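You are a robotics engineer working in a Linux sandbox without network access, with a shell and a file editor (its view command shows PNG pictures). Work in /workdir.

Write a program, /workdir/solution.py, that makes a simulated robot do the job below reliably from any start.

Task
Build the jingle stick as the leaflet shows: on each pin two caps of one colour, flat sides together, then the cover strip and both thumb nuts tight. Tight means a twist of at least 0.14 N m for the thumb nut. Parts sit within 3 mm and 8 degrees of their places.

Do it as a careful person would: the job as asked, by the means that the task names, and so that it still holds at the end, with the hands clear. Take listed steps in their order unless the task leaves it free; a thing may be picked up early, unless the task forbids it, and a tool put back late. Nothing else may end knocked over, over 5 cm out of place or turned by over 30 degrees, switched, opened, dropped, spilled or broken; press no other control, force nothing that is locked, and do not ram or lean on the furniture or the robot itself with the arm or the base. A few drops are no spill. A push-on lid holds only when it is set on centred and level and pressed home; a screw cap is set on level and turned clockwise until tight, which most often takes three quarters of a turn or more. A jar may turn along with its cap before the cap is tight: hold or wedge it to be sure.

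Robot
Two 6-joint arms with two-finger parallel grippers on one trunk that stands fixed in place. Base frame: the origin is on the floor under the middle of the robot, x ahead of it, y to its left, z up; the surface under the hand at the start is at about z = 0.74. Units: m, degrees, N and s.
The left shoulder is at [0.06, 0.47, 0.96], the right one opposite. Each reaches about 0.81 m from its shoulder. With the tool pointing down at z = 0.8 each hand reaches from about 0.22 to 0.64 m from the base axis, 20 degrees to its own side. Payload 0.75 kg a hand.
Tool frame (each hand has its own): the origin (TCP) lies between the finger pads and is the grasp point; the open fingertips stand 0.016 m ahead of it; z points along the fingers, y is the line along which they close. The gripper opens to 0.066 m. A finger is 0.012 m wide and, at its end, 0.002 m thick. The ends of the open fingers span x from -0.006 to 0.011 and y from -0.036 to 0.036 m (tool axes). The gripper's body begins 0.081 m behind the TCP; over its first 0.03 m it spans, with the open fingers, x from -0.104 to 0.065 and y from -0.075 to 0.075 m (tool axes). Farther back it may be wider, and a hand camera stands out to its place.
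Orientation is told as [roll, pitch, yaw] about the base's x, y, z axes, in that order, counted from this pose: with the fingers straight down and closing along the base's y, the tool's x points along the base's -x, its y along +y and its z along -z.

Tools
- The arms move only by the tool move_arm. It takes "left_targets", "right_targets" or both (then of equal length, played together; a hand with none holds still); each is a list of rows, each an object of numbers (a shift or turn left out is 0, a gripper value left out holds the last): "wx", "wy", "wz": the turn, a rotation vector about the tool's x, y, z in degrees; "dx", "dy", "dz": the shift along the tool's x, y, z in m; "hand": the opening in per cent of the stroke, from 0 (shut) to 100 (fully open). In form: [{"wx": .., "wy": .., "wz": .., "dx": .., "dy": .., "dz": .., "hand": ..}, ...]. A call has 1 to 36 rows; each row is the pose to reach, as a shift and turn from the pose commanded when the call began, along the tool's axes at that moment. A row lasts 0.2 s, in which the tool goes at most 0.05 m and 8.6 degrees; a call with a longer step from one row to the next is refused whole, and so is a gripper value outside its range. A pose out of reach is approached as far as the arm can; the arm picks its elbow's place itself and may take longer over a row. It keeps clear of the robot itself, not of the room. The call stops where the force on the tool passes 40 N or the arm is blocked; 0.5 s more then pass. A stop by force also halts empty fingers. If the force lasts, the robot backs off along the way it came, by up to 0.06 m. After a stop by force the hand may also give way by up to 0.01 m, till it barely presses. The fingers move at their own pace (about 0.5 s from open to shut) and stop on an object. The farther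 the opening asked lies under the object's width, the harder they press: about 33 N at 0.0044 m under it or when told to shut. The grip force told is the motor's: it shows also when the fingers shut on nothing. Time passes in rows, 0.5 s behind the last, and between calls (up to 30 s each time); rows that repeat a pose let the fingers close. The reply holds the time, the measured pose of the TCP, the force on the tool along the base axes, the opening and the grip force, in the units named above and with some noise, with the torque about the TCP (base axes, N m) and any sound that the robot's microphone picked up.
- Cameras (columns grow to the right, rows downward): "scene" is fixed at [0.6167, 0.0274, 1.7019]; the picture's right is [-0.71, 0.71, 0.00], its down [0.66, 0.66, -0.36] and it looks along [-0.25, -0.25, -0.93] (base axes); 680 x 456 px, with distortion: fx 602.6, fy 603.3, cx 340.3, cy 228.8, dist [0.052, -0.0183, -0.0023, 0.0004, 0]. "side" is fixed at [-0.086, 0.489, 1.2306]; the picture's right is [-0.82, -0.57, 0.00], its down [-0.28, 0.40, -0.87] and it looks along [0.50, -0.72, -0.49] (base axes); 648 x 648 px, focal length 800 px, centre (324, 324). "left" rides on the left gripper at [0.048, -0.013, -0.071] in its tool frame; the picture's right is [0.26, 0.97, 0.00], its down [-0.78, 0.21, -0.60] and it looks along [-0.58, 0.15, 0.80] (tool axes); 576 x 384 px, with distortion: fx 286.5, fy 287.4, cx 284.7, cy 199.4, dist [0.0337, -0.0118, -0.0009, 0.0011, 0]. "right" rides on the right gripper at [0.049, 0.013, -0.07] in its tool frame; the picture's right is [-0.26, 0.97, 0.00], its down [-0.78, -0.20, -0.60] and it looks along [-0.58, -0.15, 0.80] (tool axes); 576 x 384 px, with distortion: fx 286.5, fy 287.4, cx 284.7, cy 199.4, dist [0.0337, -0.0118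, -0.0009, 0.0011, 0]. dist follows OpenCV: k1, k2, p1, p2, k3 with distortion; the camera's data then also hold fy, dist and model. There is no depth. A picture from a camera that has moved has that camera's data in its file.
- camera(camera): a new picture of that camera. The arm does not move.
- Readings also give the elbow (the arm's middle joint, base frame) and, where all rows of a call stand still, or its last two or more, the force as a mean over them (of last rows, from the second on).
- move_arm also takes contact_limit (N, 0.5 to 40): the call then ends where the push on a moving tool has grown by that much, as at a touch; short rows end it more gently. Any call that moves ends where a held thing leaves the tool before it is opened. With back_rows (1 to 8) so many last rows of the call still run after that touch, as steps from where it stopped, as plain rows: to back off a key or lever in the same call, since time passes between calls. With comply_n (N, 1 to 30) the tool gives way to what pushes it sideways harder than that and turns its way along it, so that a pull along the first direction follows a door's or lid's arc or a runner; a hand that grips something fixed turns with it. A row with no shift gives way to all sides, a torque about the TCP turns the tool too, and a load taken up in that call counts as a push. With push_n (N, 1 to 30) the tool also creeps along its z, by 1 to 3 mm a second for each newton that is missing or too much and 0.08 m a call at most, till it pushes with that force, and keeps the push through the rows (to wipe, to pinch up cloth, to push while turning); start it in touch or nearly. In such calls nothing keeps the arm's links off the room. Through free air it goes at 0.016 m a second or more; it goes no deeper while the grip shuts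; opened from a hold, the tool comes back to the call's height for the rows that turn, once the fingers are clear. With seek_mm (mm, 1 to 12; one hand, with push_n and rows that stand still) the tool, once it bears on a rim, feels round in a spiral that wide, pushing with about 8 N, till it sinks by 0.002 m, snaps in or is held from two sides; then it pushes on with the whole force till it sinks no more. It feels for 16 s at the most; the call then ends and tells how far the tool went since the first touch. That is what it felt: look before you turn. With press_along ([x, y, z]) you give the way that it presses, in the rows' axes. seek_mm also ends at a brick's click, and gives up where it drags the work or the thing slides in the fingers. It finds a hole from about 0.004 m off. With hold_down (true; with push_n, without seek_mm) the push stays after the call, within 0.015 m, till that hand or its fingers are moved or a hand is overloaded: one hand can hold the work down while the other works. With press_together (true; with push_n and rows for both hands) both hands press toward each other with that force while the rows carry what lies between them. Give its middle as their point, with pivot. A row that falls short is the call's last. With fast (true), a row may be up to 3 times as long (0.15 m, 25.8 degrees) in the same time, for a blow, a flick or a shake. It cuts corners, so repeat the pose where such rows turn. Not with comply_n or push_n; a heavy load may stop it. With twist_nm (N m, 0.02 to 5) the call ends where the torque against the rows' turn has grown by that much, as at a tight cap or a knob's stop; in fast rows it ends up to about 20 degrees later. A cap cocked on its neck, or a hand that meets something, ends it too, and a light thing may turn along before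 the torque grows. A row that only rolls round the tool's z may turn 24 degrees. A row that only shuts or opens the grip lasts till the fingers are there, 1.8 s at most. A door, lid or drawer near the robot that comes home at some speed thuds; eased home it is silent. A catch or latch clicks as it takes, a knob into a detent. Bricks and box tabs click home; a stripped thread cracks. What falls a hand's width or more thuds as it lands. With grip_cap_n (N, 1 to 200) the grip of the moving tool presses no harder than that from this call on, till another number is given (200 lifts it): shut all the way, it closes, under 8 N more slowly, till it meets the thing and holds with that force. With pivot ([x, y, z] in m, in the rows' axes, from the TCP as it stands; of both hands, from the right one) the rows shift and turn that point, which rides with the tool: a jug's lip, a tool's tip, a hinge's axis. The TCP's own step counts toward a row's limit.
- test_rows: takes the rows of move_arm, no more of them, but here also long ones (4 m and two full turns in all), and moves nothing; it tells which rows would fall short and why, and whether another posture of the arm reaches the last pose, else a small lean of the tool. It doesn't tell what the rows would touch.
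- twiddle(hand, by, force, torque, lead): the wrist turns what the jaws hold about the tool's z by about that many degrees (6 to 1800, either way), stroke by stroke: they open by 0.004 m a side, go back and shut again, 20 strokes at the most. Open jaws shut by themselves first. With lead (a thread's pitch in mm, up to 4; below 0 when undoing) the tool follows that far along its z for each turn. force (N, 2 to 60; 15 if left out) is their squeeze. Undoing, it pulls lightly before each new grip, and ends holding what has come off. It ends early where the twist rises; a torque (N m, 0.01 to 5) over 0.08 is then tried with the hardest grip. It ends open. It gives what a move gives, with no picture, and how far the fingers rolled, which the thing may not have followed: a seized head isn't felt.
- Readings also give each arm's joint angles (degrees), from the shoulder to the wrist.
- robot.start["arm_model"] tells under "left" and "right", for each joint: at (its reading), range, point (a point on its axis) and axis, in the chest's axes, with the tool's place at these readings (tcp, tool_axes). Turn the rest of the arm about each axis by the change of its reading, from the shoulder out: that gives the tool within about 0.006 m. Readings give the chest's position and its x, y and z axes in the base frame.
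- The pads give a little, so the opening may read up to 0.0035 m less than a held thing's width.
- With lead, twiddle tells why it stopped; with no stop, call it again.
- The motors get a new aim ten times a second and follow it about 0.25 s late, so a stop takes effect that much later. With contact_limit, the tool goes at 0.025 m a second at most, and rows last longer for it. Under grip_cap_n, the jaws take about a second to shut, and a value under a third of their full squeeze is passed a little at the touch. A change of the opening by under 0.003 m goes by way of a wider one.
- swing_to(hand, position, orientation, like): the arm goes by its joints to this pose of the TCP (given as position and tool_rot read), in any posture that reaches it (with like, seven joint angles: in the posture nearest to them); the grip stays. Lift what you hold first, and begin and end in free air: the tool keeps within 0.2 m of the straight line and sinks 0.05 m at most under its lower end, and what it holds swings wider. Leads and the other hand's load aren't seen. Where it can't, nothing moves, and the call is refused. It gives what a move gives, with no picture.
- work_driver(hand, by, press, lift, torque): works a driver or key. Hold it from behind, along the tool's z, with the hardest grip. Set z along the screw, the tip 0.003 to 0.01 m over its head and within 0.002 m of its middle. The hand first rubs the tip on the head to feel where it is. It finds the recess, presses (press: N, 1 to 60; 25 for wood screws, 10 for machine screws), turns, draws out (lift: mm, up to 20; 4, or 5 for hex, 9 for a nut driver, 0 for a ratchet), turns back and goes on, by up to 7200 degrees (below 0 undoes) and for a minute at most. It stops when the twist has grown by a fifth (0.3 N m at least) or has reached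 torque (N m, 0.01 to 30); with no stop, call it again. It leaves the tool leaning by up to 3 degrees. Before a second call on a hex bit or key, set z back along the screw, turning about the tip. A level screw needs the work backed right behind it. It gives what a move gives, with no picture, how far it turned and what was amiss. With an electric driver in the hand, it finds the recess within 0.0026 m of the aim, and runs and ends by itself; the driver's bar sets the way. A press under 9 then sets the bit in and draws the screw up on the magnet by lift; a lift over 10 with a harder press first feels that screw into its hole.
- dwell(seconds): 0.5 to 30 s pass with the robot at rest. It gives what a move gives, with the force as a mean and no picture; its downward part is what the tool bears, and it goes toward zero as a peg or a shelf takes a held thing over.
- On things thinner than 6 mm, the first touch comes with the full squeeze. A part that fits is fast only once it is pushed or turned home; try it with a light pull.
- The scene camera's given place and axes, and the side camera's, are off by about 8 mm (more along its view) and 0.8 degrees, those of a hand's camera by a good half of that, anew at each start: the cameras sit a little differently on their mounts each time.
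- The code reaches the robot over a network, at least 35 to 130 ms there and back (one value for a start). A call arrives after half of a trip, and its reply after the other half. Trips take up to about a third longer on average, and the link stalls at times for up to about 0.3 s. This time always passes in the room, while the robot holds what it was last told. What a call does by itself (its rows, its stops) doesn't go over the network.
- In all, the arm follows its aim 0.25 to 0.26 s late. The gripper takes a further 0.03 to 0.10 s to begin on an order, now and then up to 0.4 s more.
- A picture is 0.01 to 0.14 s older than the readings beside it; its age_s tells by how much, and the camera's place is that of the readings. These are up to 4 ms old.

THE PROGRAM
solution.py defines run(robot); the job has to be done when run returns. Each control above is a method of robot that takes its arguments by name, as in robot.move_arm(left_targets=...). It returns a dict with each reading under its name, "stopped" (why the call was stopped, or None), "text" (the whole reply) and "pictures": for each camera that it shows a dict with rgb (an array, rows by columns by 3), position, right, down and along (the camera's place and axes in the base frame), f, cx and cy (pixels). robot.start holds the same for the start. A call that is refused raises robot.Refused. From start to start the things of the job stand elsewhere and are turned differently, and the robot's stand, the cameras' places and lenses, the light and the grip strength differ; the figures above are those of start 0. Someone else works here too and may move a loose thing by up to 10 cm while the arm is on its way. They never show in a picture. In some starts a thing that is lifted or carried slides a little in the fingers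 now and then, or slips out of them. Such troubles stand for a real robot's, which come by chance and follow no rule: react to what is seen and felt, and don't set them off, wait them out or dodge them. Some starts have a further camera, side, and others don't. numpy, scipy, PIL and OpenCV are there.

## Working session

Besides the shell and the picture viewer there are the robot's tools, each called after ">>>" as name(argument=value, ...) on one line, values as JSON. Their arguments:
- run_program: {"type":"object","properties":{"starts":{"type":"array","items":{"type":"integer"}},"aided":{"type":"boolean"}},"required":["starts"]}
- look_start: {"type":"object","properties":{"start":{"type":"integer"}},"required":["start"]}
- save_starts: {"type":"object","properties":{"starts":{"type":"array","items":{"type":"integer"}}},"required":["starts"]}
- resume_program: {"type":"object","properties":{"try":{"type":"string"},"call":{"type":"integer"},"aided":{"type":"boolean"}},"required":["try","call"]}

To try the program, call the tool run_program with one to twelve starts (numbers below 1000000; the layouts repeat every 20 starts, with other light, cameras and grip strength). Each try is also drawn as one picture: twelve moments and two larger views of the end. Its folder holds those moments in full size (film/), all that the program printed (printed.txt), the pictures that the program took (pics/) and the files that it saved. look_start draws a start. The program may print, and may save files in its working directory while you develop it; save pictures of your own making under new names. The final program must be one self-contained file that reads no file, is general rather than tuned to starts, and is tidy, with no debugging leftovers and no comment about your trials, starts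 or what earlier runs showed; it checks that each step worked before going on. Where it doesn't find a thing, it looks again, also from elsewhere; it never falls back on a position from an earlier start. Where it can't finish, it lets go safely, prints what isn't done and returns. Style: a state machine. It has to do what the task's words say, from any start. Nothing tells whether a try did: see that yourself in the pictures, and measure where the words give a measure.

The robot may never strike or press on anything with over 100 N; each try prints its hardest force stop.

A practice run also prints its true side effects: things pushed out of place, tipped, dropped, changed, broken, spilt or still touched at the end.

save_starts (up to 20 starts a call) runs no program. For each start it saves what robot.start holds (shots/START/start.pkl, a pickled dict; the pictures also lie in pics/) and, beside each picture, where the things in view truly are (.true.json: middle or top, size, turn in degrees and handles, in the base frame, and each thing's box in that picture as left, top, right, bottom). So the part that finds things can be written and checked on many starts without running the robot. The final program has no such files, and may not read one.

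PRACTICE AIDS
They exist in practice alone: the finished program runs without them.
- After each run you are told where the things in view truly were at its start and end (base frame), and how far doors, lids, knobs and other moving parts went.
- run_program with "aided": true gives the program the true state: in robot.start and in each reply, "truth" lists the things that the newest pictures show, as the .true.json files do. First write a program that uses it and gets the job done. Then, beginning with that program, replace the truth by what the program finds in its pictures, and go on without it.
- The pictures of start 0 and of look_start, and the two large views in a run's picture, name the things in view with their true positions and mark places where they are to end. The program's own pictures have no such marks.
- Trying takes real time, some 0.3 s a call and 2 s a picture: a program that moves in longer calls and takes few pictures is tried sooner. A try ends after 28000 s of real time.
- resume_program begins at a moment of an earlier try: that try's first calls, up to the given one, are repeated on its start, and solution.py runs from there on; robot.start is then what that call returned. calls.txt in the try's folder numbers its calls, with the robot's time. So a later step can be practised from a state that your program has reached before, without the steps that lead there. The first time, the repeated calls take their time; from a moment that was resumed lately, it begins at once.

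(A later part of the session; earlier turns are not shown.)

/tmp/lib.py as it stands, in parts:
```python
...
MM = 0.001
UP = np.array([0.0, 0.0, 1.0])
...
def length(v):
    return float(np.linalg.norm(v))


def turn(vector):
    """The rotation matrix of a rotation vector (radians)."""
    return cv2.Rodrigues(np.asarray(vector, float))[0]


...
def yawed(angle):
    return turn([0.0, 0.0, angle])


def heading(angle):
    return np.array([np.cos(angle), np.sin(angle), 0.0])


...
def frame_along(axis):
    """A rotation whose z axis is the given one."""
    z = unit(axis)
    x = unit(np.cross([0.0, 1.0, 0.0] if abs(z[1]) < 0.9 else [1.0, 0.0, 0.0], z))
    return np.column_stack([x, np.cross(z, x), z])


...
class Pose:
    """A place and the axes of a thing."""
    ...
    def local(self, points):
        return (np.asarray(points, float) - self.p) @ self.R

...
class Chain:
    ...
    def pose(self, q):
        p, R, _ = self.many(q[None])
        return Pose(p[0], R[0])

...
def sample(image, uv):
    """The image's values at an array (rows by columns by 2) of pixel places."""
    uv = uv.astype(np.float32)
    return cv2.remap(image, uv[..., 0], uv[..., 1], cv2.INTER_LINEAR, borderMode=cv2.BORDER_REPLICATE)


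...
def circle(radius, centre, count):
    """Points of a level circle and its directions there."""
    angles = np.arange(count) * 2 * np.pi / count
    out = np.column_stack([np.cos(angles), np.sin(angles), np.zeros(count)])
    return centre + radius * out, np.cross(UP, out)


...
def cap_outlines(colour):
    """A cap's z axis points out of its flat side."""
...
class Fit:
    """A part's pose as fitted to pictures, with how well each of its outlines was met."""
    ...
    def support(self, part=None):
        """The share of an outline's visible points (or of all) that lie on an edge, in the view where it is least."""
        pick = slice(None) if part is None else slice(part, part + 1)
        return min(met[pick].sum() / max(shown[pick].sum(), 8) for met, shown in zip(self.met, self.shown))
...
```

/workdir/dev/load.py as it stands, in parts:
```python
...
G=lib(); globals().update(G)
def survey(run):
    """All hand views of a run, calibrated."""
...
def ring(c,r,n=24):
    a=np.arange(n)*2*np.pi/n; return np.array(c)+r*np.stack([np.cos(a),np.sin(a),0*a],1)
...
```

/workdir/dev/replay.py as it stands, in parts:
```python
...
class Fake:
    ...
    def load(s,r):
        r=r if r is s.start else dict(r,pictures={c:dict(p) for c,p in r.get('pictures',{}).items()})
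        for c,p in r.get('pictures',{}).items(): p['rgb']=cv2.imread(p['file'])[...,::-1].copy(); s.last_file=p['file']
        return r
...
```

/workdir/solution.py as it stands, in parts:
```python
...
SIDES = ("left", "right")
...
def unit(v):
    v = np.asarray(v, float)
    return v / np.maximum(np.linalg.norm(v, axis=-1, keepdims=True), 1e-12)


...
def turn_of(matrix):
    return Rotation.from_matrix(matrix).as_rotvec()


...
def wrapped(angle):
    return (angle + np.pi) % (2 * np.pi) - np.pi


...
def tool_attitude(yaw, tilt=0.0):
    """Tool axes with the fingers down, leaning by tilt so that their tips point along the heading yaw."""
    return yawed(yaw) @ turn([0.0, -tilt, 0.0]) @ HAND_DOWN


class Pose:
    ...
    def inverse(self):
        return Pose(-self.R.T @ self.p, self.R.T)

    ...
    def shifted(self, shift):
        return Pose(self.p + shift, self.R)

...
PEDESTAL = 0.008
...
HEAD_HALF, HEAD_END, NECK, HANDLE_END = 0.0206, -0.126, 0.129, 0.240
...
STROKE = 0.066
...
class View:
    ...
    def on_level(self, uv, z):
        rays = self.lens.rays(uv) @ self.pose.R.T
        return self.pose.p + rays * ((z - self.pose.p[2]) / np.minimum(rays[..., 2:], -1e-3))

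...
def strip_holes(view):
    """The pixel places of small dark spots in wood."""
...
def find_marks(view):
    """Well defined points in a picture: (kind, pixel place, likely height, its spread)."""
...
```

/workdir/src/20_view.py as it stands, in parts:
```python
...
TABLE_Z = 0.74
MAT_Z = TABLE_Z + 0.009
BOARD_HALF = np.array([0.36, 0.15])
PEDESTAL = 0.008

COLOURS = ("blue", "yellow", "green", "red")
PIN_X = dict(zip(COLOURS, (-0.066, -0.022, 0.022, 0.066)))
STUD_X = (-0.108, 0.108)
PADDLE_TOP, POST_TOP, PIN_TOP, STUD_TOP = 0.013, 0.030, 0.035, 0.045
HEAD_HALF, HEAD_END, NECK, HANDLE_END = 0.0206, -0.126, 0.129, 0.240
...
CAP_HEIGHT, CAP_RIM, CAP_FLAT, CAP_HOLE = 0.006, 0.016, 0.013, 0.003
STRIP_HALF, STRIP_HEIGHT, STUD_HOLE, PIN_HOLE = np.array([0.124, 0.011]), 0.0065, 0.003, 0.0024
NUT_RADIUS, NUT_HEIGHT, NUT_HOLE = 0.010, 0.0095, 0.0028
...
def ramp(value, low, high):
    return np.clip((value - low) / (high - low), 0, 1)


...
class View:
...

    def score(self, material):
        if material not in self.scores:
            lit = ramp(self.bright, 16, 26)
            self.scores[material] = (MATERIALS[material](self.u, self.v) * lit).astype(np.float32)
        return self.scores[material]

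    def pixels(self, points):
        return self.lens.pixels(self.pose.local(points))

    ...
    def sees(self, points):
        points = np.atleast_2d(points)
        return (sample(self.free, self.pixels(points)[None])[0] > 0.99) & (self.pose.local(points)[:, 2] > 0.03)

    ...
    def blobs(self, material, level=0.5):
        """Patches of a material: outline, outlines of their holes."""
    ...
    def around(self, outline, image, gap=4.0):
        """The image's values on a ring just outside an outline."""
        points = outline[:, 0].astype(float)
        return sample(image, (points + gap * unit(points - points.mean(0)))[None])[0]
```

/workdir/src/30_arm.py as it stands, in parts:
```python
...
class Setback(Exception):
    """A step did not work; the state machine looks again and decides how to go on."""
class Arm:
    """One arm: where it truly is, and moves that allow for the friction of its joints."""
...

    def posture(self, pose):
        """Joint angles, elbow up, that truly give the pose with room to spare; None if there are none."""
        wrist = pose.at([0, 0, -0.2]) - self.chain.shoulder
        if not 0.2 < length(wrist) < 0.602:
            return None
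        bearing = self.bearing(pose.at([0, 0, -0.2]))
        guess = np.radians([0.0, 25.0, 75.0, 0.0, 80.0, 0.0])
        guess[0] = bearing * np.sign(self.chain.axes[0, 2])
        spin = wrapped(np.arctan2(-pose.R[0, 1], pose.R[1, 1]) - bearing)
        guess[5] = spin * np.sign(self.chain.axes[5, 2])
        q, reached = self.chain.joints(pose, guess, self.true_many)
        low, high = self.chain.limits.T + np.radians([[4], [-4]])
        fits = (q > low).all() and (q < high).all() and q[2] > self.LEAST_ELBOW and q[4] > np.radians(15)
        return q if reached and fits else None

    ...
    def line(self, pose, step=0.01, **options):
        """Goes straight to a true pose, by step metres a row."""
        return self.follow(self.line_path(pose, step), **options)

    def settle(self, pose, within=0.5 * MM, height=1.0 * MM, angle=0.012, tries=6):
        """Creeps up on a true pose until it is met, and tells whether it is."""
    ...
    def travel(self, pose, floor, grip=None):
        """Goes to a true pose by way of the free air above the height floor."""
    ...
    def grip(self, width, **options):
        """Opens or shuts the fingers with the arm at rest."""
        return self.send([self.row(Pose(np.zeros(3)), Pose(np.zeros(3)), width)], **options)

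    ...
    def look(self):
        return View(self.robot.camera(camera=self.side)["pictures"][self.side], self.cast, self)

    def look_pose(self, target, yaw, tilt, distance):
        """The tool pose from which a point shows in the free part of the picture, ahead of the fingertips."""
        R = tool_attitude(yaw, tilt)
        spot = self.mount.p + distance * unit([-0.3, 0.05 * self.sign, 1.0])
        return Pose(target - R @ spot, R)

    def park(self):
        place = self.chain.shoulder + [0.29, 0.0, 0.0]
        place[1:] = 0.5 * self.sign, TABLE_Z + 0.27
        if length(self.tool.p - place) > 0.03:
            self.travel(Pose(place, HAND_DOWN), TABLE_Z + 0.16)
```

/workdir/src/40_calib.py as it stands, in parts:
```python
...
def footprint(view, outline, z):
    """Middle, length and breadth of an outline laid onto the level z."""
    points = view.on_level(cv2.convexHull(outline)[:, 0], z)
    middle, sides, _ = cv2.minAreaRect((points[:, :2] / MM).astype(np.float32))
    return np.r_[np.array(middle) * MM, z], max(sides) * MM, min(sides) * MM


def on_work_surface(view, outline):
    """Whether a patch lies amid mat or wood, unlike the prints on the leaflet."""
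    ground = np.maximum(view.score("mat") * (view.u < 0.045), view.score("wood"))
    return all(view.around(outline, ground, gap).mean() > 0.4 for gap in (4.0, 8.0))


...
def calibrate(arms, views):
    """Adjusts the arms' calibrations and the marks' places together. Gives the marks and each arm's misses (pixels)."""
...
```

```bash
cd /workdir && python3 - <<'E'
import json,numpy as np
for s in range(20):
    T=json.load(open(f'shots/{s}/pics/000_scene.true.json'))['things']
    b=[t for t in T if 'board' in t['name']]; p=[t for t in T if 'paddle' in t['name']][0]
    L=[t for t in T if 'leaflet' in t['name']]
    b=b[0]; a=np.radians(b['yaw']+90); R=np.array([[np.cos(a),np.sin(a)],[-np.sin(a),np.cos(a)]])
    loc=lambda t:np.round(R@(np.array(t['centre'][:2])-b['centre'][:2]),3)
    y=np.radians(p['yaw']); d=np.array([np.cos(y),np.sin(y)]); c=np.array(p['centre'][:2])-0.057*d
    r=lambda q:(round(float(np.hypot(q[0]-0.06,q[1]-0.47)),2),round(float(np.hypot(q[0]-0.06,q[1]+0.47)),2))
    print(s,b['centre'][:2],'pad',loc(p),p['yaw'],'studs',r(c-0.108*d),r(c+0.108*d),'nuts',[(*map(float,loc(t)),r(t['centre'])) for t in T if 'nut' in t['name']],[(loc(t),t['size']) for t in L])
E
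```

```text
0 [0.39, -0.175] pad [ 0.033 -0.004] 97.0 studs (0.9, 0.4) (0.7, 0.49) nuts [(-0.089, 0.369, (0.37, 0.71)), (-0.111, -0.3, (0.97, 0.22))] []
1 [0.39, -0.174] pad [ 0.044 -0.026] -91.0 studs (0.63, 0.57) (0.81, 0.43) nuts [(0.115, 0.107, (0.7, 0.6)), (0.1, -0.142, (0.9, 0.45))] [(array([0.321, 0.062]), [0.42, 0.193, 0.265])]
2 [0.404, -0.175] pad [ 0.051 -0.012] 101.0 studs (0.92, 0.44) (0.72, 0.51) nuts [(0.088, 0.197, (0.63, 0.66)), (-0.108, -0.26, (0.93, 0.23))] []
3 [0.341, -0.012] pad [ 0.045 -0.027] -93.0 studs (0.48, 0.68) (0.65, 0.5) nuts [(0.116, 0.107, (0.55, 0.69)), (-0.029, -0.401, (0.91, 0.24))] [(array([ 0.307, -0.077]), [0.42, 0.193, 0.265])]
4 [0.355, -0.225] pad [ 0.11  -0.001] -99.0 studs (0.69, 0.59) (0.85, 0.44) nuts [(-0.006, 0.1, (0.66, 0.45)), (0.139, -0.294, (1.08, 0.44))] [(array([ 0.297, -0.07 ]), [0.42, 0.193, 0.265])]
5 [0.446, -0.165] pad [ 0.045 -0.027] -90.0 studs (0.66, 0.62) (0.83, 0.49) nuts [(0.097, 0.133, (0.7, 0.65)), (0.022, -0.353, (1.07, 0.41))] []
6 [0.403, -0.177] pad [0.113 0.201] -92.0 studs (0.54, 0.8) (0.67, 0.63) nuts [(-0.107, 0.165, (0.54, 0.51)), (-0.113, -0.01, (0.7, 0.36))] [(array([0.309, 0.044]), [0.42, 0.193, 0.265])]
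7 [0.381, -0.176] pad [ 0.046 -0.027] -92.0 studs (0.63, 0.57) (0.81, 0.42) nuts [(0.095, 0.187, (0.63, 0.64)), (-0.008, -0.349, (1.04, 0.31))] [(array([ 0.317, -0.013]), [0.42, 0.193, 0.265])]
8 [0.405, -0.075] pad [ 0.114 -0.005] -87.0 studs (0.59, 0.71) (0.76, 0.57) nuts [(-0.081, 0.367, (0.32, 0.81)), (-0.085, -0.09, (0.69, 0.4))] [(array([ 0.297, -0.001]), [0.42, 0.193, 0.265])]
9 [0.386, -0.025] pad [ 0.045 -0.027] -90.0 studs (0.51, 0.69) (0.68, 0.52) nuts [(0.148, 0.276, (0.52, 0.86)), (-0.103, -0.136, (0.67, 0.38))] [(array([0.274, 0.017]), [0.42, 0.193, 0.265])]
10 [0.38, -0.176] pad [ 0.045 -0.026] -92.0 studs (0.63, 0.57) (0.81, 0.42) nuts [(-0.114, 0.035, (0.64, 0.39)), (0.143, -0.056, (0.84, 0.52))] [(array([ 0.32, -0.02]), [0.42, 0.193, 0.265])]
11 [0.387, -0.171] pad [ 0.045 -0.027] -89.0 studs (0.62, 0.57) (0.81, 0.43) nuts [(-0.114, 0.211, (0.48, 0.55)), (0.177, -0.299, (1.07, 0.51))] [(array([0.319, 0.049]), [0.42, 0.193, 0.265])]
12 [0.383, -0.166] pad [ 0.045 -0.027] -87.0 studs (0.61, 0.57) (0.8, 0.44) nuts [(0.147, 0.001, (0.78, 0.56)), (0.004, -0.398, (1.09, 0.36))] [(array([ 0.289, -0.061]), [0.42, 0.193, 0.265])]
13 [0.339, -0.012] pad [ 0.045 -0.027] -91.0 studs (0.48, 0.68) (0.65, 0.5) nuts [(0.22, 0.345, (0.52, 0.95)), (0.041, -0.241, (0.79, 0.38))] [(array([0.331, 0.018]), [0.42, 0.193, 0.265])]
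14 [0.397, -0.227] pad [ 0.046 -0.027] -89.0 studs (0.68, 0.54) (0.86, 0.42) nuts [(0.124, 0.314, (0.59, 0.72)), (0.09, 0.03, (0.79, 0.51))] [(array([ 0.294, -0.089]), [0.42, 0.193, 0.265])]
15 [0.372, -0.017] pad [ 0.045 -0.027] -91.0 studs (0.5, 0.69) (0.67, 0.52) nuts [(0.095, 0.086, (0.57, 0.67)), (0.087, -0.241, (0.83, 0.45))] [(array([0.314, 0.072]), [0.42, 0.193, 0.265])]
16 [0.405, -0.175] pad [ 0.063 -0.038] 87.0 studs (0.94, 0.41) (0.75, 0.51) nuts [(0.001, -0.01, (0.74, 0.45)), (-0.101, -0.009, (0.7, 0.38))] [(array([0.285, 0.101]), [0.42, 0.193, 0.265])]
17 [0.346, -0.112] pad [ 0.046 -0.027] -89.0 studs (0.55, 0.6) (0.74, 0.44) nuts [(0.113, 0.175, (0.57, 0.67)), (-0.084, -0.03, (0.65, 0.38))] [(array([ 0.32 , -0.054]), [0.42, 0.193, 0.265])]
18 [0.355, -0.025] pad [ 0.045 -0.027] -90.0 studs (0.49, 0.67) (0.67, 0.5) nuts [(-0.022, 0.374, (0.3, 0.86)), (0.11, -0.151, (0.76, 0.5))] [(array([ 0.299, -0.007]), [0.42, 0.193, 0.265])]
19 [0.391, -0.168] pad [ 0.045 -0.027] -90.0 studs (0.63, 0.58) (0.81, 0.44) nuts [(-0.104, 0.329, (0.38, 0.67)), (0.113, -0.012, (0.79, 0.53))] [(array([0.302, 0.027]), [0.42, 0.193, 0.265])]
```

```bash
cd /workdir && python3 - <<'E'
s=open('src/20_view.py').read()
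s=s.replace('''    def score(self, material):''','''    def hide(self, points):
        """Leaves out of later measurements what lies behind a thing."""
        hull = cv2.convexHull(np.round(self.pixels(points)).astype(np.int32))
        cv2.fillPoly(self.free, [hull], 0)

    def score(self, material):''')
open('src/20_view.py','w').write(s)
E
cat > src/50_world.py <<'E'


# ----------------------------------------------------------------------------------------------------------------------
# What lies where
# ----------------------------------------------------------------------------------------------------------------------

FLIP = turn([np.pi, 0.0, 0.0])
LYING = (0.004, 0.004, 0.0008, 0.004, 0.004, 0.05)


class Part:
    """A loose part. Its pose is None while it is lost."""

    def __init__(self, kind, colour=None, pose=None):
        self.kind, self.colour, self.pose = kind, colour, pose
        self.seat = None
        self.tight = False
        self.setbacks = 0

    def __str__(self):
        return f"{self.colour} cap" if self.colour else self.kind

    @property
    def round(self):
        return self.kind in ("cap", "nut")

    @property
    def flat_up(self):
        return self.pose.R[2, 2] > 0

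    @property
    def outlines(self):
        return {"nut": nut_outlines, "strip": strip_outlines, "cap": cap_outlines(self.colour)}[self.kind]

    def hull(self, pose, margin=0.0):
        """Points whose convex hull holds the part."""
        if self.kind == "strip":
            corners = [[x, y, z] for x in (-1, 1) for y in (-1, 1) for z in (-1, 1)]
            return pose.at(corners * (np.r_[STRIP_HALF, STRIP_HEIGHT / 2] + margin) + UP * STRIP_HEIGHT / 2)
        radius, height = (CAP_RIM, CAP_HEIGHT) if self.kind == "cap" else (NUT_RADIUS, NUT_HEIGHT)
        return pose.at(np.concatenate([circle(radius + margin, s * UP * (height / 2 + margin), 16)[0] for s in (1, -1)]))

    def columns(self):
        """Upright cylinders (x, y, radius, top) that hold the part."""
        if self.round:
            radius = CAP_RIM if self.kind == "cap" else NUT_RADIUS + 0.001
            return [[*self.pose.p[:2], radius, self.hull(self.pose)[:, 2].max()]]
        if self.kind == "strip":
            posts = [(x, STRIP_HALF[1], STRIP_HEIGHT) for x in np.linspace(-0.116, 0.116, 30)]
        else:
            posts = [(x, HEAD_HALF, PADDLE_TOP) for x in np.linspace(-0.108, 0.11, 20)]
            posts += [(x, 0.0145, PADDLE_TOP) for x in np.linspace(0.12, 0.226, 12)]
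            posts += [(x, 0.0012, PIN_TOP) for x in PIN_X.values()]
            posts += [(x, radius, top) for x in STUD_X for radius, top in ((0.008, POST_TOP), (0.002, STUD_TOP))]
        tops = self.pose.at([[x, 0, top] for x, _, top in posts])
        return [[x, y, post[1], z] for (x, y, z), post in zip(tops, posts)]


def find_board(views):
    """The pose of the mat's middle: x points away from the robot."""
    pitch = 0.004
    xs, ys = np.meshgrid(np.arange(0.1, 0.72, pitch), np.arange(-0.8, 0.8, pitch), indexing="ij")
    ground = np.stack([xs, ys, np.full_like(xs, MAT_Z)], -1)
    grey, count = np.zeros(xs.shape), np.zeros(xs.shape)
    for view in views:
        uv = view.pixels(ground)
        shown = sample(view.free, uv) * (view.pose.local(ground)[..., 2] > 0.05) * (xs > PLATFORM_X)
        grey += shown * sample((2 * view.score("mat") * ramp(view.bright, 35, 55) - 1).astype(np.float32), uv)
        count += shown
    votes = (grey / np.maximum(count, 1)).astype(np.float32)
    size = tuple(int(round(2 * half / pitch)) for half in BOARD_HALF)
    best = None
    for degrees in np.arange(-15, 15.1, 0.75):
        warp = cv2.getRotationMatrix2D((xs.shape[1] / 2, xs.shape[0] / 2), degrees, 1.0)
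        inner = cv2.boxFilter(cv2.warpAffine(votes, warp, xs.shape[::-1]), -1, size, borderType=cv2.BORDER_CONSTANT)
        _, value, _, at = cv2.minMaxLoc(inner)
        if best is None or value > best[0]:
            best = value, degrees, cv2.invertAffineTransform(warp) @ [at[0] - 0.5, at[1] - 0.5, 1]
    value, degrees, (column, row) = best
    return Pose([0.1 + row * pitch, -0.8 + column * pitch, MAT_Z], yawed(-np.radians(degrees))) if value > 0.2 else None


def ground_z(board, point):
    return MAT_Z if (np.abs(board.local(point)[:2]) < BOARD_HALF[::-1]).all() else TABLE_Z


def glimpses(view, part):
    """Places where a patch in the picture may be a round part like this one."""
    low, high = (0.017, 0.052) if part.kind == "cap" else (0.0075, 0.036)
    for outline, _ in view.blobs(part.colour or "brass"):
        middle, long, broad = footprint(view, outline, MAT_Z + 0.007)
        if low < broad and 1.5 * low < long < high and length(middle - view.pose.p) < 0.6:
            if view.around(outline, view.free, 1.0).mean() > 0.7 and on_work_surface(view, outline):
                yield middle


def fit_round(part, place, views, search=0.005):
    """The best fit of a round part near a place, trying each way that it may lie."""
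    level = [np.eye(3), FLIP] if part.kind == "cap" else [np.eye(3)]
    spread = (0.006, 0.006, 0.006, 0.05, 0.05, 0)
    fits = [Fit(part.outlines, Pose(place, R), views, spread, search) for R in level]
    best = min(fits, key=lambda fit: fit.cost)
    if best.support() < 0.8:
        leans = (0.6, 1.57) if part.kind == "nut" else (0.5, 2.64)
        axes = [turn(lean * heading(a)) @ UP for lean in leans for a in np.arange(0, 6.2, np.pi / 3)]
        spread = (0.006, 0.006, 0.006, 0.3, 0.3, 0.3)
        other = min((Fit(part.outlines, Pose(place, frame_along(axis)), views, spread, search) for axis in axes),
                    key=lambda fit: fit.cost)
        best = other if other.cost < 0.8 * best.cost else best
    return best


def hand_points(width):
    """Points on the fingers and on the gripper's body, in tool axes."""
    points = []
    for d in (0, 4, 8, 13, 19, 27, 37, 50):
        for x in np.linspace(-2 - 0.36 * d, 8.5 + 0.21 * d, 3):
            points += [[x, s * (width / MM / 2 + y), 16 - d] for y in (0, 2.3 + 0.42 * d) for s in (1, -1)]
    points += [[x, y, z] for x in (-104, -20, 65) for y in (-75, 0, 75) for z in (-81, -150)]
    points += [[x, y, -60] for x in (35, 72) for y in (-35, 35)]
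    return np.array(points) * MM
E
sed -i 's/^PEDESTAL = 0.008/PEDESTAL = 0.008\nPLATFORM_X, PLATFORM_TOP = 0.185, 0.83/' src/20_view.py
cat > dev/an12.py <<'E'
from load import *
import time
for run in sys.argv[1:]:
    f,arms,views=survey(run)
    groups,m=calibrate(list(arms.values()),views)
    wide=[v for v in views if v.pose.p[2]>1.04]
    t=time.time(); b=find_board(wide); print(run,len(wide),b.p*1e3,np.degrees(b.yaw),time.time()-t)
    for part in [Part('cap',c) for c in COLOURS]+[Part('nut')]:
        gs=[]
        for v in wide:
            for p in glimpses(v,part):
                for g in gs:
                    if length(g[0]-p)<0.02: g.append(p); break
                else: gs.append([p])
        for g in gs:
            p=np.mean(g,0); vs=sorted([v for v in views if v.sees(ring(p,0.02,6)).all()],key=lambda v:length(v.pose.p-p))[:3]
            if not vs: print('  ',part,p,'unseen'); continue
            t=time.time(); F=fit_round(part,p,vs)
            print('  ',part,len(g),len(vs),np.round(F.pose.p*1e3,1),F.pose.R[:,2],'%.2f %.2f %.0f %.1fs'%(F.support(0),F.support(1),F.cost,time.time()-t))
E
python3 dev/an12.py runs/006_start0 runs/006_start6
```

```text
runs/006_start0 9 [ 384.23 -170.35  749.  ] 0.7500000000000001 0.10222220420837402
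   blue cap 3 3 [343.8  41.9 760.5] [-0.01  0.04  1.  ] 1.00 1.00 123 0.1s
   blue cap 2 3 [ 423.3 -472.3  759.7] [ 0.01  0.02 -1.  ] 1.00 1.00 101 0.1s
   yellow cap 2 3 [417.9 112.7 760.7] [-0.05  0.    1.  ] 1.00 1.00 138 0.1s
   yellow cap 3 3 [ 347.1 -347.2  760. ] [-0.01  0.03 -1.  ] 0.97 1.00 226 0.1s
   green cap 4 3 [343.9 111.5 757.9] [ 0.02 -0.01 -1.  ] 1.00 1.00 219 0.1s
   green cap 3 3 [ 347.9 -412.7  760. ] [-0.    0.02  1.  ] 0.92 1.00 141 0.1s
   red cap 4 3 [419.5  42.2 758.9] [ 0.01  0.01 -1.  ] 0.88 1.00 296 0.1s
   red cap 1 1 [ 348.  -475.   761.5] [-0.    0.03  1.  ] 1.00 1.00 9 0.0s
   nut 3 3 [294.8 196.  749.8] [-0.06 -1.    0.  ] 0.76 0.00 213 0.6s
   nut 2 3 [413.7 114.4 763.5] [0.06 0.07 1.  ] 0.24 0.00 1260 0.7s
   nut 4 3 [ 431.7 -254.   759.4] [ 0.52 -0.23  0.82] 0.36 0.00 647 0.7s
   nut 3 3 [ 345.5 -342.   769. ] [-0.04  0.02  1.  ] 0.26 0.00 1241 0.7s
   nut 1 1 [ 276.  -478.4  743.8] [0.02 0.28 0.96] 1.00 1.00 96 0.0s
runs/006_start6 7 [ 402.56 -174.25  749.  ] 1.5000000000000002 0.059862613677978516
   blue cap 2 3 [359.9  41.5 760. ] [-0.    0.01  1.  ] 1.00 1.00 192 0.1s
   blue cap 2 2 [ 447.4 -471.2  762.3] [ 0.01  0.01 -1.  ] 1.00 1.00 122 0.1s
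   yellow cap 1 3 [433.  113.7 760.5] [-0.06 -0.01  1.  ] 0.98 1.00 155 0.1s
   yellow cap 3 3 [ 369.3 -348.6  761.6] [-0.01  0.09 -1.  ] 1.00 1.00 132 0.1s
   green cap 3 3 [358.5 111.7 759.6] [-0.05  0.04 -1.  ] 0.98 1.00 123 0.1s
   green cap 2 2 [ 371.1 -413.7  762. ] [ 0.01 -0.01  1.  ] 0.98 1.00 80 0.1s
   red cap 3 3 [434.5  43.9 759.9] [-0.01 -0.01 -1.  ] 1.00 1.00 142 0.1s
   red cap 1 2 [ 372.7 -477.5  762.9] [-0.    0.04  1.  ] 1.00 1.00 61 0.1s
   nut 4 3 [516.3 110.2 760.5] [0.53 0.3  0.79] 0.36 0.00 680 0.5s
   nut 1 3 [425.2 112.8 768.5] [-0.1  -0.11  0.99] 0.21 0.00 1303 0.6s
   nut 2 3 [293.  -11.2 753.6] [ 0.01 -0.01  1.  ] 0.81 0.88 197 0.0s
   nut 3 3 [ 369.2 -348.9  762.9] [ 0.06 -0.36  0.93] 0.76 0.00 569 0.5s
   nut 1 3 [ 292.2 -186.   754. ] [ 0.02 -0.05  1.  ] 0.71 0.75 459 0.5s
```

```bash
cd /workdir && cat >> src/50_world.py <<'E'


def paddle_guesses(view):
    """Poses that would put the paddle's handle or two of its dots where the picture shows such patches."""
    for outline, _ in view.blobs("red"):
        points = view.on_level(cv2.convexHull(outline)[:, 0], MAT_Z + 0.008)
        centre, sides, degrees = cv2.minAreaRect((points[:, :2] / MM).astype(np.float32))
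        if 95 < max(sides) < 140 and 20 < min(sides) < 50:
            for yaw in np.radians(degrees + 90 * (sides[1] > sides[0]) + np.array([0, 180])):
                yield Pose(np.r_[np.array(centre) * MM, MAT_Z] - heading(yaw) * (NECK + HANDLE_END) / 2, yawed(yaw))
    dots = [(PIN_X[kind[:-4]], view.on_level(uv, z)) for kind, uv, z, _ in find_marks(view) if kind.endswith(" dot")]
    for (x, a), (next_x, b) in zip(dots, dots[1:]):
        if next_x > x and abs(length(b - a) - (next_x - x)) < 0.005:
            yaw = np.arctan2(*(b - a)[1::-1])
            yield Pose(a - heading(yaw) * x - UP * PADDLE_TOP, yawed(yaw))


def strip_guesses(view):
    """Poses that would put two neighbouring holes of the strip where the picture shows dark spots."""
    spots = [view.on_level(uv, MAT_Z + PEDESTAL + STRIP_HEIGHT) for uv, _ in strip_holes(view)]
    pairs = [(a, b) for i, a in enumerate(spots) for b in spots[:i] if 0.037 < length(b - a) < 0.05]
    for a, b in sorted(pairs, key=lambda pair: length(pair[0] - view.pose.p))[:3]:
        yaw = np.arctan2(*(b - a)[1::-1])
        for x in (-0.087, -0.044, 0.0, 0.044, 0.087):
            yield Pose((a + b) / 2 - heading(yaw) * x - UP * STRIP_HEIGHT, yawed(yaw))


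def showing(views, points, count):
    """The views that show most of the points, the nearest first."""
    scores = [view.sees(points).mean() ** 3 / length(view.pose.p - points.mean(0)) for view in views]
    return [views[i] for i in np.argsort(scores)[::-1][:count] if views[i].sees(points).mean() > 0.45]
E
cat > src/60_job.py <<'E'


# ----------------------------------------------------------------------------------------------------------------------
# The job
# ----------------------------------------------------------------------------------------------------------------------

class Seat:
    """A place on the paddle, and the part that sits there."""

    def __init__(self, name, kind, x, z, colour=None, flat_up=None):
        self.name, self.kind, self.colour, self.flat_up = name, kind, colour, flat_up
        self.place = np.array([x, 0.0, z])
        self.part = None


def leaflet_steps():
    def cap(colour, lower):
        name = f"the {'lower' if lower else 'upper'} {colour} cap"
        return Seat(name, "cap", PIN_X[colour], PADDLE_TOP + CAP_HEIGHT * (0.5 if lower else 1.5), colour, lower)

    caps = [cap("blue", True), cap("blue", False)] + [cap(c, lower) for lower in (True, False) for c in COLOURS[1:]]
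    nuts = [Seat(f"the thumb nut at the {end}", "nut", x, POST_TOP + STRIP_HEIGHT + NUT_HEIGHT / 2)
            for end, x in zip(("head", "handle"), STUD_X)]
    return caps + [Seat("the cover strip", "strip", 0.0, POST_TOP)] + nuts


class Job:
    WIDE_LOOKS = ((0.32, 0.3, -12), (0.5, 0.3, 5), (0.48, 0.05, 20), (0.32, 0.02, -5))
    CLOSE_LOOKS = ((0, -12, 0.30), (55, -12, 0.24), (100, 0, 0.19), (20, 0, 0.16), (0, 22, 0.19), (-25, -20, 0.19),
                   (-60, -10, 0.22), (-100, 0, 0.19), (0, 10, 0.17))
    FLOOR = MAT_Z + 0.095
    OPENING = {"cap": 0.048, "nut": 0.038, "strip": 0.042, "paddle": 0.064}
    WIDTH = {"cap": 0.031, "nut": 0.020, "strip": 0.022, "paddle": 0.041}

    def __init__(self, robot):
        self.robot = robot
        self.arms = [Arm(robot, side) for side in SIDES]
        self.paddle, self.strip = Part("paddle"), Part("strip")
        self.loose = [Part("cap", colour) for colour in COLOURS for _ in range(2)] + [self.strip, Part("nut"), Part("nut")]
        self.seats = leaflet_steps()
        self.board, self.fixtures = None, []
        self.seat = self.part = self.arm = self.held = None

    def run(self):
        state = self.survey
        while state:
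            checkpoint(self, state.__name__)
            note("==", state.__name__, self.seat and self.seat.name)
            state = state()

    # Looking round

    def use(self, arm):
        """Makes way for one arm."""
        for other in self.arms:
            if other is not arm:
                other.park()
        return arm

    def sweep(self, arm):
        """Wide pictures of the arm's half of the table."""
        for x, y, tilt in self.WIDE_LOOKS:
            pose = arm.look_pose(np.array([x, y * arm.sign, MAT_Z]), 0.0, np.radians(tilt), 0.36)
            if arm.posture(pose) is not None:
                self.use(arm).travel(pose, TABLE_Z + 0.2, grip=STROKE)
                yield arm.look()

    def survey(self):
        views = [view for arm in self.arms for view in self.sweep(arm)]
        self.board = find_board(views)
        for arm in self.arms[::-1]:
            marks = np.array([mark["place"] for mark in calibrate(self.arms, views)[0]])
            marks = marks[np.argsort(np.linalg.norm(marks - arm.chain.shoulder, axis=1))]
            targets = [marks[:4].mean(0), marks[4:10].mean(0), marks[:8].mean(0)]
            for k, (spin, tilt, distance) in enumerate(self.CLOSE_LOOKS):
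                for target in (targets[k % 2], targets[2], targets[0]):
                    yaw = arm.bearing(target) + arm.sign * np.radians(spin)
                    pose = arm.look_pose(target, yaw, np.radians(tilt), distance)
                    if arm.posture(pose) is not None and self.clearance(pose, STROKE) > 0.02:
                        self.use(arm).travel(pose, self.FLOOR + 0.02)
                        views.append(arm.look())
                        break
        misses = calibrate(self.arms, views)[1]
        note("calibration", {side: (len(m), round(float(np.median(m)), 2)) for side, m in misses.items()})
        self.board = find_board(views)
        for part in [self.paddle] + self.loose:
            self.identify(part, views)
            note(part, part.pose and part.pose.p, part.pose and part.pose.R[:, 2], part.pose and part.pose.yaw)
        for part in self.loose:
            if part.pose and part.kind == "cap":
                self.fixtures.append([*part.pose.p[:2], 0.014, MAT_Z + PEDESTAL])
        self.fixtures += [[*self.strip.pose.at([x, y, 0])[:2], 0.008, MAT_Z + PEDESTAL]
                          for x in (-0.087, 0.087) for y in (-0.016, 0.0, 0.016)]
        return self.choose

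    def paddle_outlines(self):
        return paddle_outlines([s.colour for s in self.seats if s.kind == "cap" and s.flat_up and not s.part])

    def identify(self, part, views):
        """Finds a part in the views, apart from the others of its kind, and tells whether it did."""
        fits = []
        if part.round:
            taken = [other.pose.p for other in self.loose if other is not part and other.pose and other.round
                     and (other.colour or "yellow") == (part.colour or "yellow")]
            for place in [place for view in views for place in glimpses(view, part)]:
                if all(length((place - other)[:2]) > 0.016 for other in taken):
                    chosen = showing(views, part.hull(Pose(place), 0.003), 3)
                    taken.append(place)
                    fits += [fit_round(part, place, chosen)] if chosen else []
        else:
            outlines = strip_outlines if part is self.strip else self.paddle_outlines()
            for view in views:
                for guess in strip_guesses(view) if part is self.strip else paddle_guesses(view):
                    chosen = showing(views, guess.at([[x, 0, 0] for x in np.linspace(-0.12, 0.12, 13)]), 2)
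                    if chosen and not any(length(fit.pose.p - guess.p) < 0.01 for fit in fits):
                        fits.append(Fit(outlines, guess, chosen, (0.01, 0.01, 0.004, 0.01, 0.01, 0.1), 0.012))
        best = max(fits, key=lambda fit: fit.support(), default=None)
        part.pose = best.pose if best and best.support() > 0.55 else None
        return part.pose is not None

    # Room for the hand

    def clearance(self, tool, width, spare=()):
        """How far the hand stays from everything but the ground and the parts in spare."""
        points = tool.at(hand_points(width))
        columns = self.fixtures + [column for part in [self.paddle] + self.loose if part.pose and part not in spare
                                   for column in part.columns()]
        gaps = [np.maximum(points[:, 0] - PLATFORM_X, points[:, 2] - PLATFORM_TOP).min() - 0.005]
        if columns:
            columns = np.array(columns)
            apart = np.linalg.norm(points[:, None, :2] - columns[:, :2], axis=2) - columns[:, 2]
            gaps.append(np.maximum(apart, points[:, 2:] - columns[:, 3]).min())
        if self.board:
            x, y, z = self.board.local(points).T
            gaps.append(np.maximum.reduce([0.16 + 0.45 * z - x, np.abs(y) - 0.34, z - 0.28]).min())
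        return min(gaps)

    def stances(self, arm, part, target, held, width, spare=()):
        """Tool poses that put a part, held like this, at target or at a pose as good: (cost, pose), the best first."""
        spins = np.radians(np.arange(-180, 180, 15 if part.round else 180))
        bearing, found = arm.bearing(target.p), []
        for spin in spins:
            tool = target @ Pose(np.zeros(3), yawed(spin)) @ held.inverse()
            across = wrapped(np.arctan2(-tool.R[0, 1], tool.R[1, 1]) - bearing)
            if abs(across) < np.radians(135) and arm.reaches(tool) and arm.reaches(tool.shifted(0.04 * UP)):
                room = self.clearance(tool, width, (part, *spare))
                found.append((0.3 * across ** 2 + max(0.0, 0.005 - room) / 0.002, tool))
        found.sort(key=lambda item: item[0])
        return next(([item] for item in found if arm.posture(item[1]) is not None), [])

    @staticmethod
    def upright(part):
        """The part's pose with its z axis up, as it is to be gripped."""
        return part.pose if part.pose.R[2, 2] >= 0 else Pose(part.pose.p, part.pose.R @ FLIP)

    @staticmethod
    def hold(part, tilt):
        """Where an upright part sits in a tool that leans by tilt."""
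        R = tool_attitude(0.0, tilt).T
        if part.kind == "cap":
            middle = CAP_HEIGHT / 2 - 0.0005 if part.flat_up else -0.001
        else:
            middle = {"nut": -0.0015, "strip": -STRIP_HEIGHT / 2, "paddle": -0.009}[part.kind]
        return Pose(np.array([0.0025, 0.0, 0.0118]) + R @ (UP * middle), R)

    def seat_pose(self, seat):
        return self.paddle.pose @ Pose(seat.place)

    def plan(self, part, target):
        """The arm and the lean of its tool that bring a part to target most easily, or None."""
        options = []
        for arm in self.arms:
            for tilt in np.radians([0, 8, 16, 22, 28]):
                held = self.hold(part, tilt)
                first = self.stances(arm, part, self.upright(part), held, self.OPENING[part.kind])
                second = first and self.stances(arm, part, target, held, self.WIDTH[part.kind] + 0.008)
                if second:
                    options.append((first[0][0] + second[0][0] + 4 * tilt, arm, tilt))
                    if options[-1][0] < 4 * tilt + 0.5:
                        break
        return min(options, key=lambda option: option[0])[1:] if options else None

    # The steps

    def choose(self):
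        self.seat = next((seat for seat in self.seats if not seat.part), None)
        if not self.seat:
            return self.finish
        for part in self.loose:
            fits = part.kind == self.seat.kind and part.colour == self.seat.colour and not part.seat and part.pose
            if fits and (part.kind != "cap" or part.flat_up == self.seat.flat_up):
                plan = self.plan(part, self.seat_pose(self.seat))
                if plan:
                    self.part, (self.arm, self.tilt) = part, plan
                    note("plan", self.arm.side, np.degrees(self.tilt))
                    return self.pick
        print("no way for", self.seat.name)
        return self.finish

    def measure(self, part, views):
        if part.round:
            fit = fit_round(part, part.pose.p, views)
        else:
            fit = Fit(strip_outlines, part.pose, views, (0.005, 0.005, 0.003, 0.01, 0.01, 0.05), 0.008)
        note("measure", part, fit.pose.p, "moved", (fit.pose.p - part.pose.p) / MM, fit.pose.R[:, 2], fit.support(), fit.cost)
        if fit.support() < 0.6:
            raise Setback(f"the {part} is not where it was")
        part.pose = fit.pose
        if part.pose.lean < 0.1:
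            axis = part.pose.R[:, 2] * np.sign(part.pose.R[2, 2])
            part.pose = Pose(part.pose.p, turn(np.cross(axis, UP)) @ part.pose.R)

    def pick(self):
        arm, part, opening = self.use(self.arm), self.part, self.OPENING[self.part.kind]

        def grasp():
            return self.stances(arm, part, self.upright(part), self.hold(part, self.tilt), opening)[0][1]

        tool = grasp()
        back = unit(tool.R[:, 0] * [1, 1, 0])
        arm.travel(tool.shifted(0.06 * UP + 0.03 * back), self.FLOOR, grip=opening)
        views = [arm.look()]
        self.measure(part, views)
        arm.line(grasp().shifted(0.022 * UP))
        views.append(arm.look())
        self.measure(part, views)
        tool = grasp()
        arm.settle(tool.shifted(0.012 * UP), 1.5 * MM, 2 * MM)
        arm.line(tool, 0.004)
        arm.settle(tool, 1.3 * MM, 1.0 * MM, 0.02, 3)
        note("grasp miss", tool.local(arm.tool.p) / MM)
        arm.grip(0.0)
        self.held = arm.tool.inverse() @ part.pose
        note("width", arm.width)
        arm.line(arm.tool.shifted(0.04 * UP), 0.006)
        self.look_in_hand()
        return {"cap": self.place_cap, "strip": self.place_strip, "nut": self.place_nut}[part.kind]

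    def look_in_hand(self):
        view = self.arm.look()
        spread = (0.004, 0.002, 0.004, 0.05, 0.2, 0.05)
        fit = Fit(self.part.outlines, self.held, [view], spread, 0.004, [view.tool])
        note("in hand", fit.pose.p / MM, "slid", (fit.pose.p - self.held.p) / MM, np.degrees(turn_of(fit.pose.R @ self.held.R.T)), fit.met[0], fit.shown[0], self.arm.width)
        self.held = fit.pose
        view.hide(self.part.hull(view.tool @ self.held, 0.002))
        return view

    def follow_paddle(self, view):
        for seat in self.seats:
            if seat.part:
                view.hide(seat.part.hull(self.paddle.pose @ seat.part.offset, 0.002))
        fit = Fit(self.paddle_outlines(), self.paddle.pose, [view], (0.004, 0.004, 0.001, 0.003, 0.003, 0.03), 0.006)
        note("paddle moved", self.paddle.pose.local(fit.pose.p) / MM, np.degrees(fit.pose.yaw - self.paddle.pose.yaw), fit.met[0], fit.shown[0], fit.error[:3] / MM)
        self.paddle.pose = Pose(fit.pose.p, yawed(fit.pose.yaw))
        for seat in self.seats:
            if seat.part:
                seat.part.pose = self.paddle.pose @ seat.part.offset

    def over_seat(self, height, near=None):
        """The tool pose that holds the part at a height over its seat; of those the one nearest to near."""
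        part, target = self.part, self.seat_pose(self.seat)
        held = self.held
        if part.kind == "cap":
            held = held if (self.arm.tool @ held).R[2, 2] > 0 else held @ Pose(np.zeros(3), FLIP)
        if near is None:
            tool = self.stances(self.arm, part, target, held, self.WIDTH[part.kind] + 0.008)[0][1]
        else:
            spin = (near @ held).yaw - target.yaw
            spin = spin if part.round else np.pi * np.round(spin / np.pi)
            tool = target @ Pose(np.zeros(3), yawed(spin)) @ held.inverse()
        return tool.shifted(height * UP)

    def seated(self, pose):
        self.seat.part, self.part.seat = self.part, self.seat
        self.part.pose, self.part.offset = pose, self.paddle.pose.inverse() @ pose
        self.held = None

    def place_cap(self):
        arm, part, seat = self.arm, self.part, self.seat
        clear = PIN_TOP - seat.place[2] + CAP_HEIGHT / 2
        arm.travel(self.over_seat(clear + 0.016), self.FLOOR)
        self.follow_paddle(self.look_in_hand())
        arm.line(self.over_seat(clear + 0.006, arm.tool), 0.004)
        self.follow_paddle(self.look_in_hand())
        above = self.over_seat(clear + 0.003 - CAP_HEIGHT * seat.flat_up * 0.5, arm.tool)
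        arm.settle(above, 0.9 * MM, 1.5 * MM)
        note("above miss", (arm.tool.p - above.p) / MM)
        down = self.over_seat(0.0065 if seat.flat_up else 0.003, arm.tool)
        arm.line(down, 0.003)
        note("down miss", (arm.tool.p - down.p) / MM)
        self.look_in_hand()
        arm.grip(self.WIDTH["cap"] + 0.008)
        arm.line(arm.tool.shifted(0.04 * UP), 0.006)
        view = arm.look()
        target = self.seat_pose(seat) @ Pose(np.zeros(3), np.eye(3) if seat.flat_up else FLIP)
        fit = Fit(part.outlines, target, [view], (0.003, 0.003, 0.002, 0.1, 0.1, 0), 0.005)
        note("seated", target.local(fit.pose.p) / MM, np.degrees(fit.pose.lean), fit.met[0], fit.shown[0])
        self.seated(fit.pose)
        self.follow_paddle(view)
        return self.choose

    def place_strip(self):
        return self.finish

    def place_nut(self):
        return self.finish

    def finish(self):
        return None


def run(robot):
    Job(robot).run()
E
python3 - <<'E'
s=open('/workdir/src/30_arm.py').read()
s=s.replace('''        wrist = pose.at([0, 0, -0.2]) - self.chain.shoulder
        if not 0.2 < length(wrist) < 0.602:
            return None
''','''        if not self.reaches(pose):
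            return None
''')
s=s.replace('''    def posture(self, pose):''','''    def reaches(self, pose):
        return 0.2 < length(pose.at([0, 0, -0.2]) - self.chain.shoulder) < 0.595

    def posture(self, pose):''')
open('/workdir/src/30_arm.py','w').write(s)
E
cat > dev/rec.py <<'E'


# ---- dev recorder
import pickle as _pickle, time as _time, traceback as _tb, os as _os, sys as _sys
_real_run = run
_RESUME = None
class _Rec:
    def __init__(s, robot):
        s._r = robot; s.start = robot.start; s.Refused = robot.Refused; s.log = []
    def __getattr__(s, name):
        def call(**k):
            try:
                r = getattr(s._r, name)(**k)
            except s.Refused as e:
                s.log.append((name, k, {'refused': str(e)})); raise
            c = dict(r); c['pictures'] = {n: {a: b for a, b in p.items() if a != 'rgb'} for n, p in r.get('pictures', {}).items()}
            s.log.append((name, k, c))
            if r.get('stopped'): note('STOPPED', name, r['stopped'])
            return r
        return call
class _P(_pickle.Pickler):
    def persistent_id(s, o):
        if isinstance(o, type) and globals().get(o.__name__) is o and o.__module__ == Pose.__module__: return o.__name__
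        if o is _REC[0]: return 'robot'
class _U(_pickle.Unpickler):
    def persistent_load(s, k): return _REC[0] if k == 'robot' else globals()[k]
_REC = [None]; _BASE = [0]
def checkpoint(job, state):
    if not hasattr(_REC[0], '_r'): return
    _os.makedirs('cp', exist_ok=True)
    _P(open('cp/%d.pkl' % (len(_REC[0].log) + _BASE[0]), 'wb')).dump((job, state))
def run(robot):
    rec = _REC[0] = _Rec(robot)
    try:
        if _RESUME:
            _BASE[0] = _RESUME[1]
            job, state = _U(open('/workdir/runs/%s/cp/%d.pkl' % _RESUME[:2], 'rb')).load()
            job.run(getattr(job, _RESUME[2] or state))
        else:
            _real_run(rec)
    finally:
        st = dict(robot.start); st['pictures'] = {n: {a: b for a, b in p.items() if a != 'rgb'} for n, p in st.get('pictures', {}).items()}
        _pickle.dump((st, rec.log), open('log.pkl', 'wb'))
        open('resume.txt', 'w').write(repr(_RESUME))
        open('trace.txt', 'w').write('\n'.join(_TRACE) + '\n')
_TRACE = []
def _fmt(x):
    if isinstance(x, np.ndarray): return '[' + ' '.join(_fmt(float(v)) for v in x.ravel()) + ']'
    if isinstance(x, float): return ('%.4f' if abs(x) < 1 and _fmt.fine else '%.2f' if abs(x) < 10 else '%.1f') % x if x != int(x) else '%d' % x
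    return str(x)
def note(*a):
    out = []
    for x in a:
        _fmt.fine = isinstance(x, (float, np.ndarray)) and np.abs(x).max() < 0.9 and (np.ndim(x) == 0 or 0.7 < np.ravel(x)[-1] and np.size(x) == 3)
        out.append(_fmt(x))
    n = getattr(_REC[0], 'i', None) if not hasattr(_REC[0], '_r') else len(_REC[0].log)
    _TRACE.append('%d ' % ((n or 0) + _BASE[0]) + ' '.join(out))
E
python3 - <<'E'
s=open('/workdir/src/60_job.py').read()
s=s.replace('''    def run(self):
        state = self.survey
''','''    def run(self, state):
''').replace("    Job(robot).run()","    job = Job(robot)\n    job.run(job.survey)")
open('/workdir/src/60_job.py','w').write(s)
E
cat > dev/build.sh <<'E'
#!/bin/sh
# usage: dev/build.sh [RUN CALL [STATE] [extra.py]] -> dev build with recorder (and resume)
cd /workdir
cat src/*.py $4 dev/rec.py > solution.py
[ -n "$1" ] && sed -i "s/^_RESUME = None/_RESUME = ('$1', $2, '$3')/" solution.py
python3 -m py_compile solution.py && echo built
E
cat > dev/t2.py <<'E'
from load import *
import time
G['checkpoint']=lambda *a:None; G['note']=lambda *a:print(*a)
f,arms,views=survey(sys.argv[1]); calibrate(list(arms.values()),views)
job=Job(f); job.arms=list(arms.values()); job.board=find_board(views)
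for part in [job.paddle]+job.loose:
    t=time.time(); job.identify(part,views); print(part,part.pose and (part.pose.p*1e3,part.pose.R[:,2],np.degrees(part.pose.yaw)),'%.1f'%(time.time()-t))
for seat in job.seats:
    for part in job.loose:
        if part.pose and part.kind==seat.kind and part.colour==seat.colour and (part.kind!='cap' or part.flat_up==seat.flat_up):
            t=time.time(); p=job.plan(part,job.seat_pose(seat)); print(seat.name,p and (p[0].side,np.degrees(p[1])),'%.1f'%(time.time()-t))
E
python3 dev/t2.py runs/006_start3
```

```text
paddle (array([387.4 ,  17.32, 749.19]), array([ 0.03, -0.  ,  1.  ]), np.float64(-92.6378791689775)) 1.1
blue cap (array([311.21, 206.21, 760.7 ]), array([-0.02,  0.01,  1.  ]), np.float64(0.006465483172606962)) 0.4
blue cap (array([ 362.2 , -311.69,  760.14]), array([ 0.01, -0.  , -1.  ]), np.float64(0.0004503132017498656)) 0.2
yellow cap (array([389.3 , 272.6 , 759.79]), array([-0.04, -0.02,  1.  ]), np.float64(-0.027173721933899258)) 3.0
yellow cap (array([ 293.17, -183.83,  759.28]), array([-0.01,  0.06, -1.  ]), np.float64(0.020063862715692715)) 2.5
green cap (array([314.81, 276.05, 758.43]), array([-0.01,  0.04, -1.  ]), np.float64(0.015127866643727696)) 0.4
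green cap (array([ 290.09, -248.14,  760.82]), array([-0.01,  0.04,  1.  ]), np.float64(0.007142789208805667)) 0.2
red cap (array([385.68, 202.93, 760.05]), array([-0.08,  0.  , -1.  ]), np.float64(0.006701593919830452)) 1.4
red cap (array([ 287.33, -313.43,  760.4 ]), array([-0.01,  0.05,  1.  ]), np.float64(0.00867706316031695)) 1.4
strip (array([297.72,  21.51, 756.83]), array([-0.,  0.,  1.]), np.float64(-92.65695289045901)) 4.8
nut (array([462.16,  90.94, 752.53]), array([-0.01, -0.02,  1.  ]), np.float64(-0.005188158707430894)) 1.5
nut (array([ 292.23, -410.3 ,  744.71]), array([0.  , 0.07, 1.  ]), np.float64(-0.007733936683523573)) 1.4
the lower blue cap ('left', np.float64(0.0)) 0.4
the upper blue cap ('right', np.float64(22.0)) 0.2
the lower yellow cap ('left', np.float64(0.0)) 0.3
the lower green cap ('right', np.float64(0.0)) 0.3
the lower red cap ('right', np.float64(0.0)) 0.3
the upper yellow cap ('right', np.float64(8.0)) 0.1
the upper green cap ('left', np.float64(0.0)) 0.1
the upper red cap ('left', np.float64(8.0)) 0.1
the cover strip ('left', np.float64(0.0)) 0.0
the thumb nut at the head ('left', np.float64(0.0)) 0.1
the thumb nut at the head ('right', np.float64(28.0)) 0.2
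the thumb nut at the handle ('left', np.float64(22.0)) 0.2
the thumb nut at the handle ('right', np.float64(0.0)) 0.1
```

```bash
cd /workdir && sed -i 's/(0.01, 0.01, 0.004, 0.01, 0.01, 0.1), 0.012/(0.01, 0.01, 0.004, 0.002, 0.002, 0.1), 0.012/' src/60_job.py && dev/build.sh
```

```text
built
```

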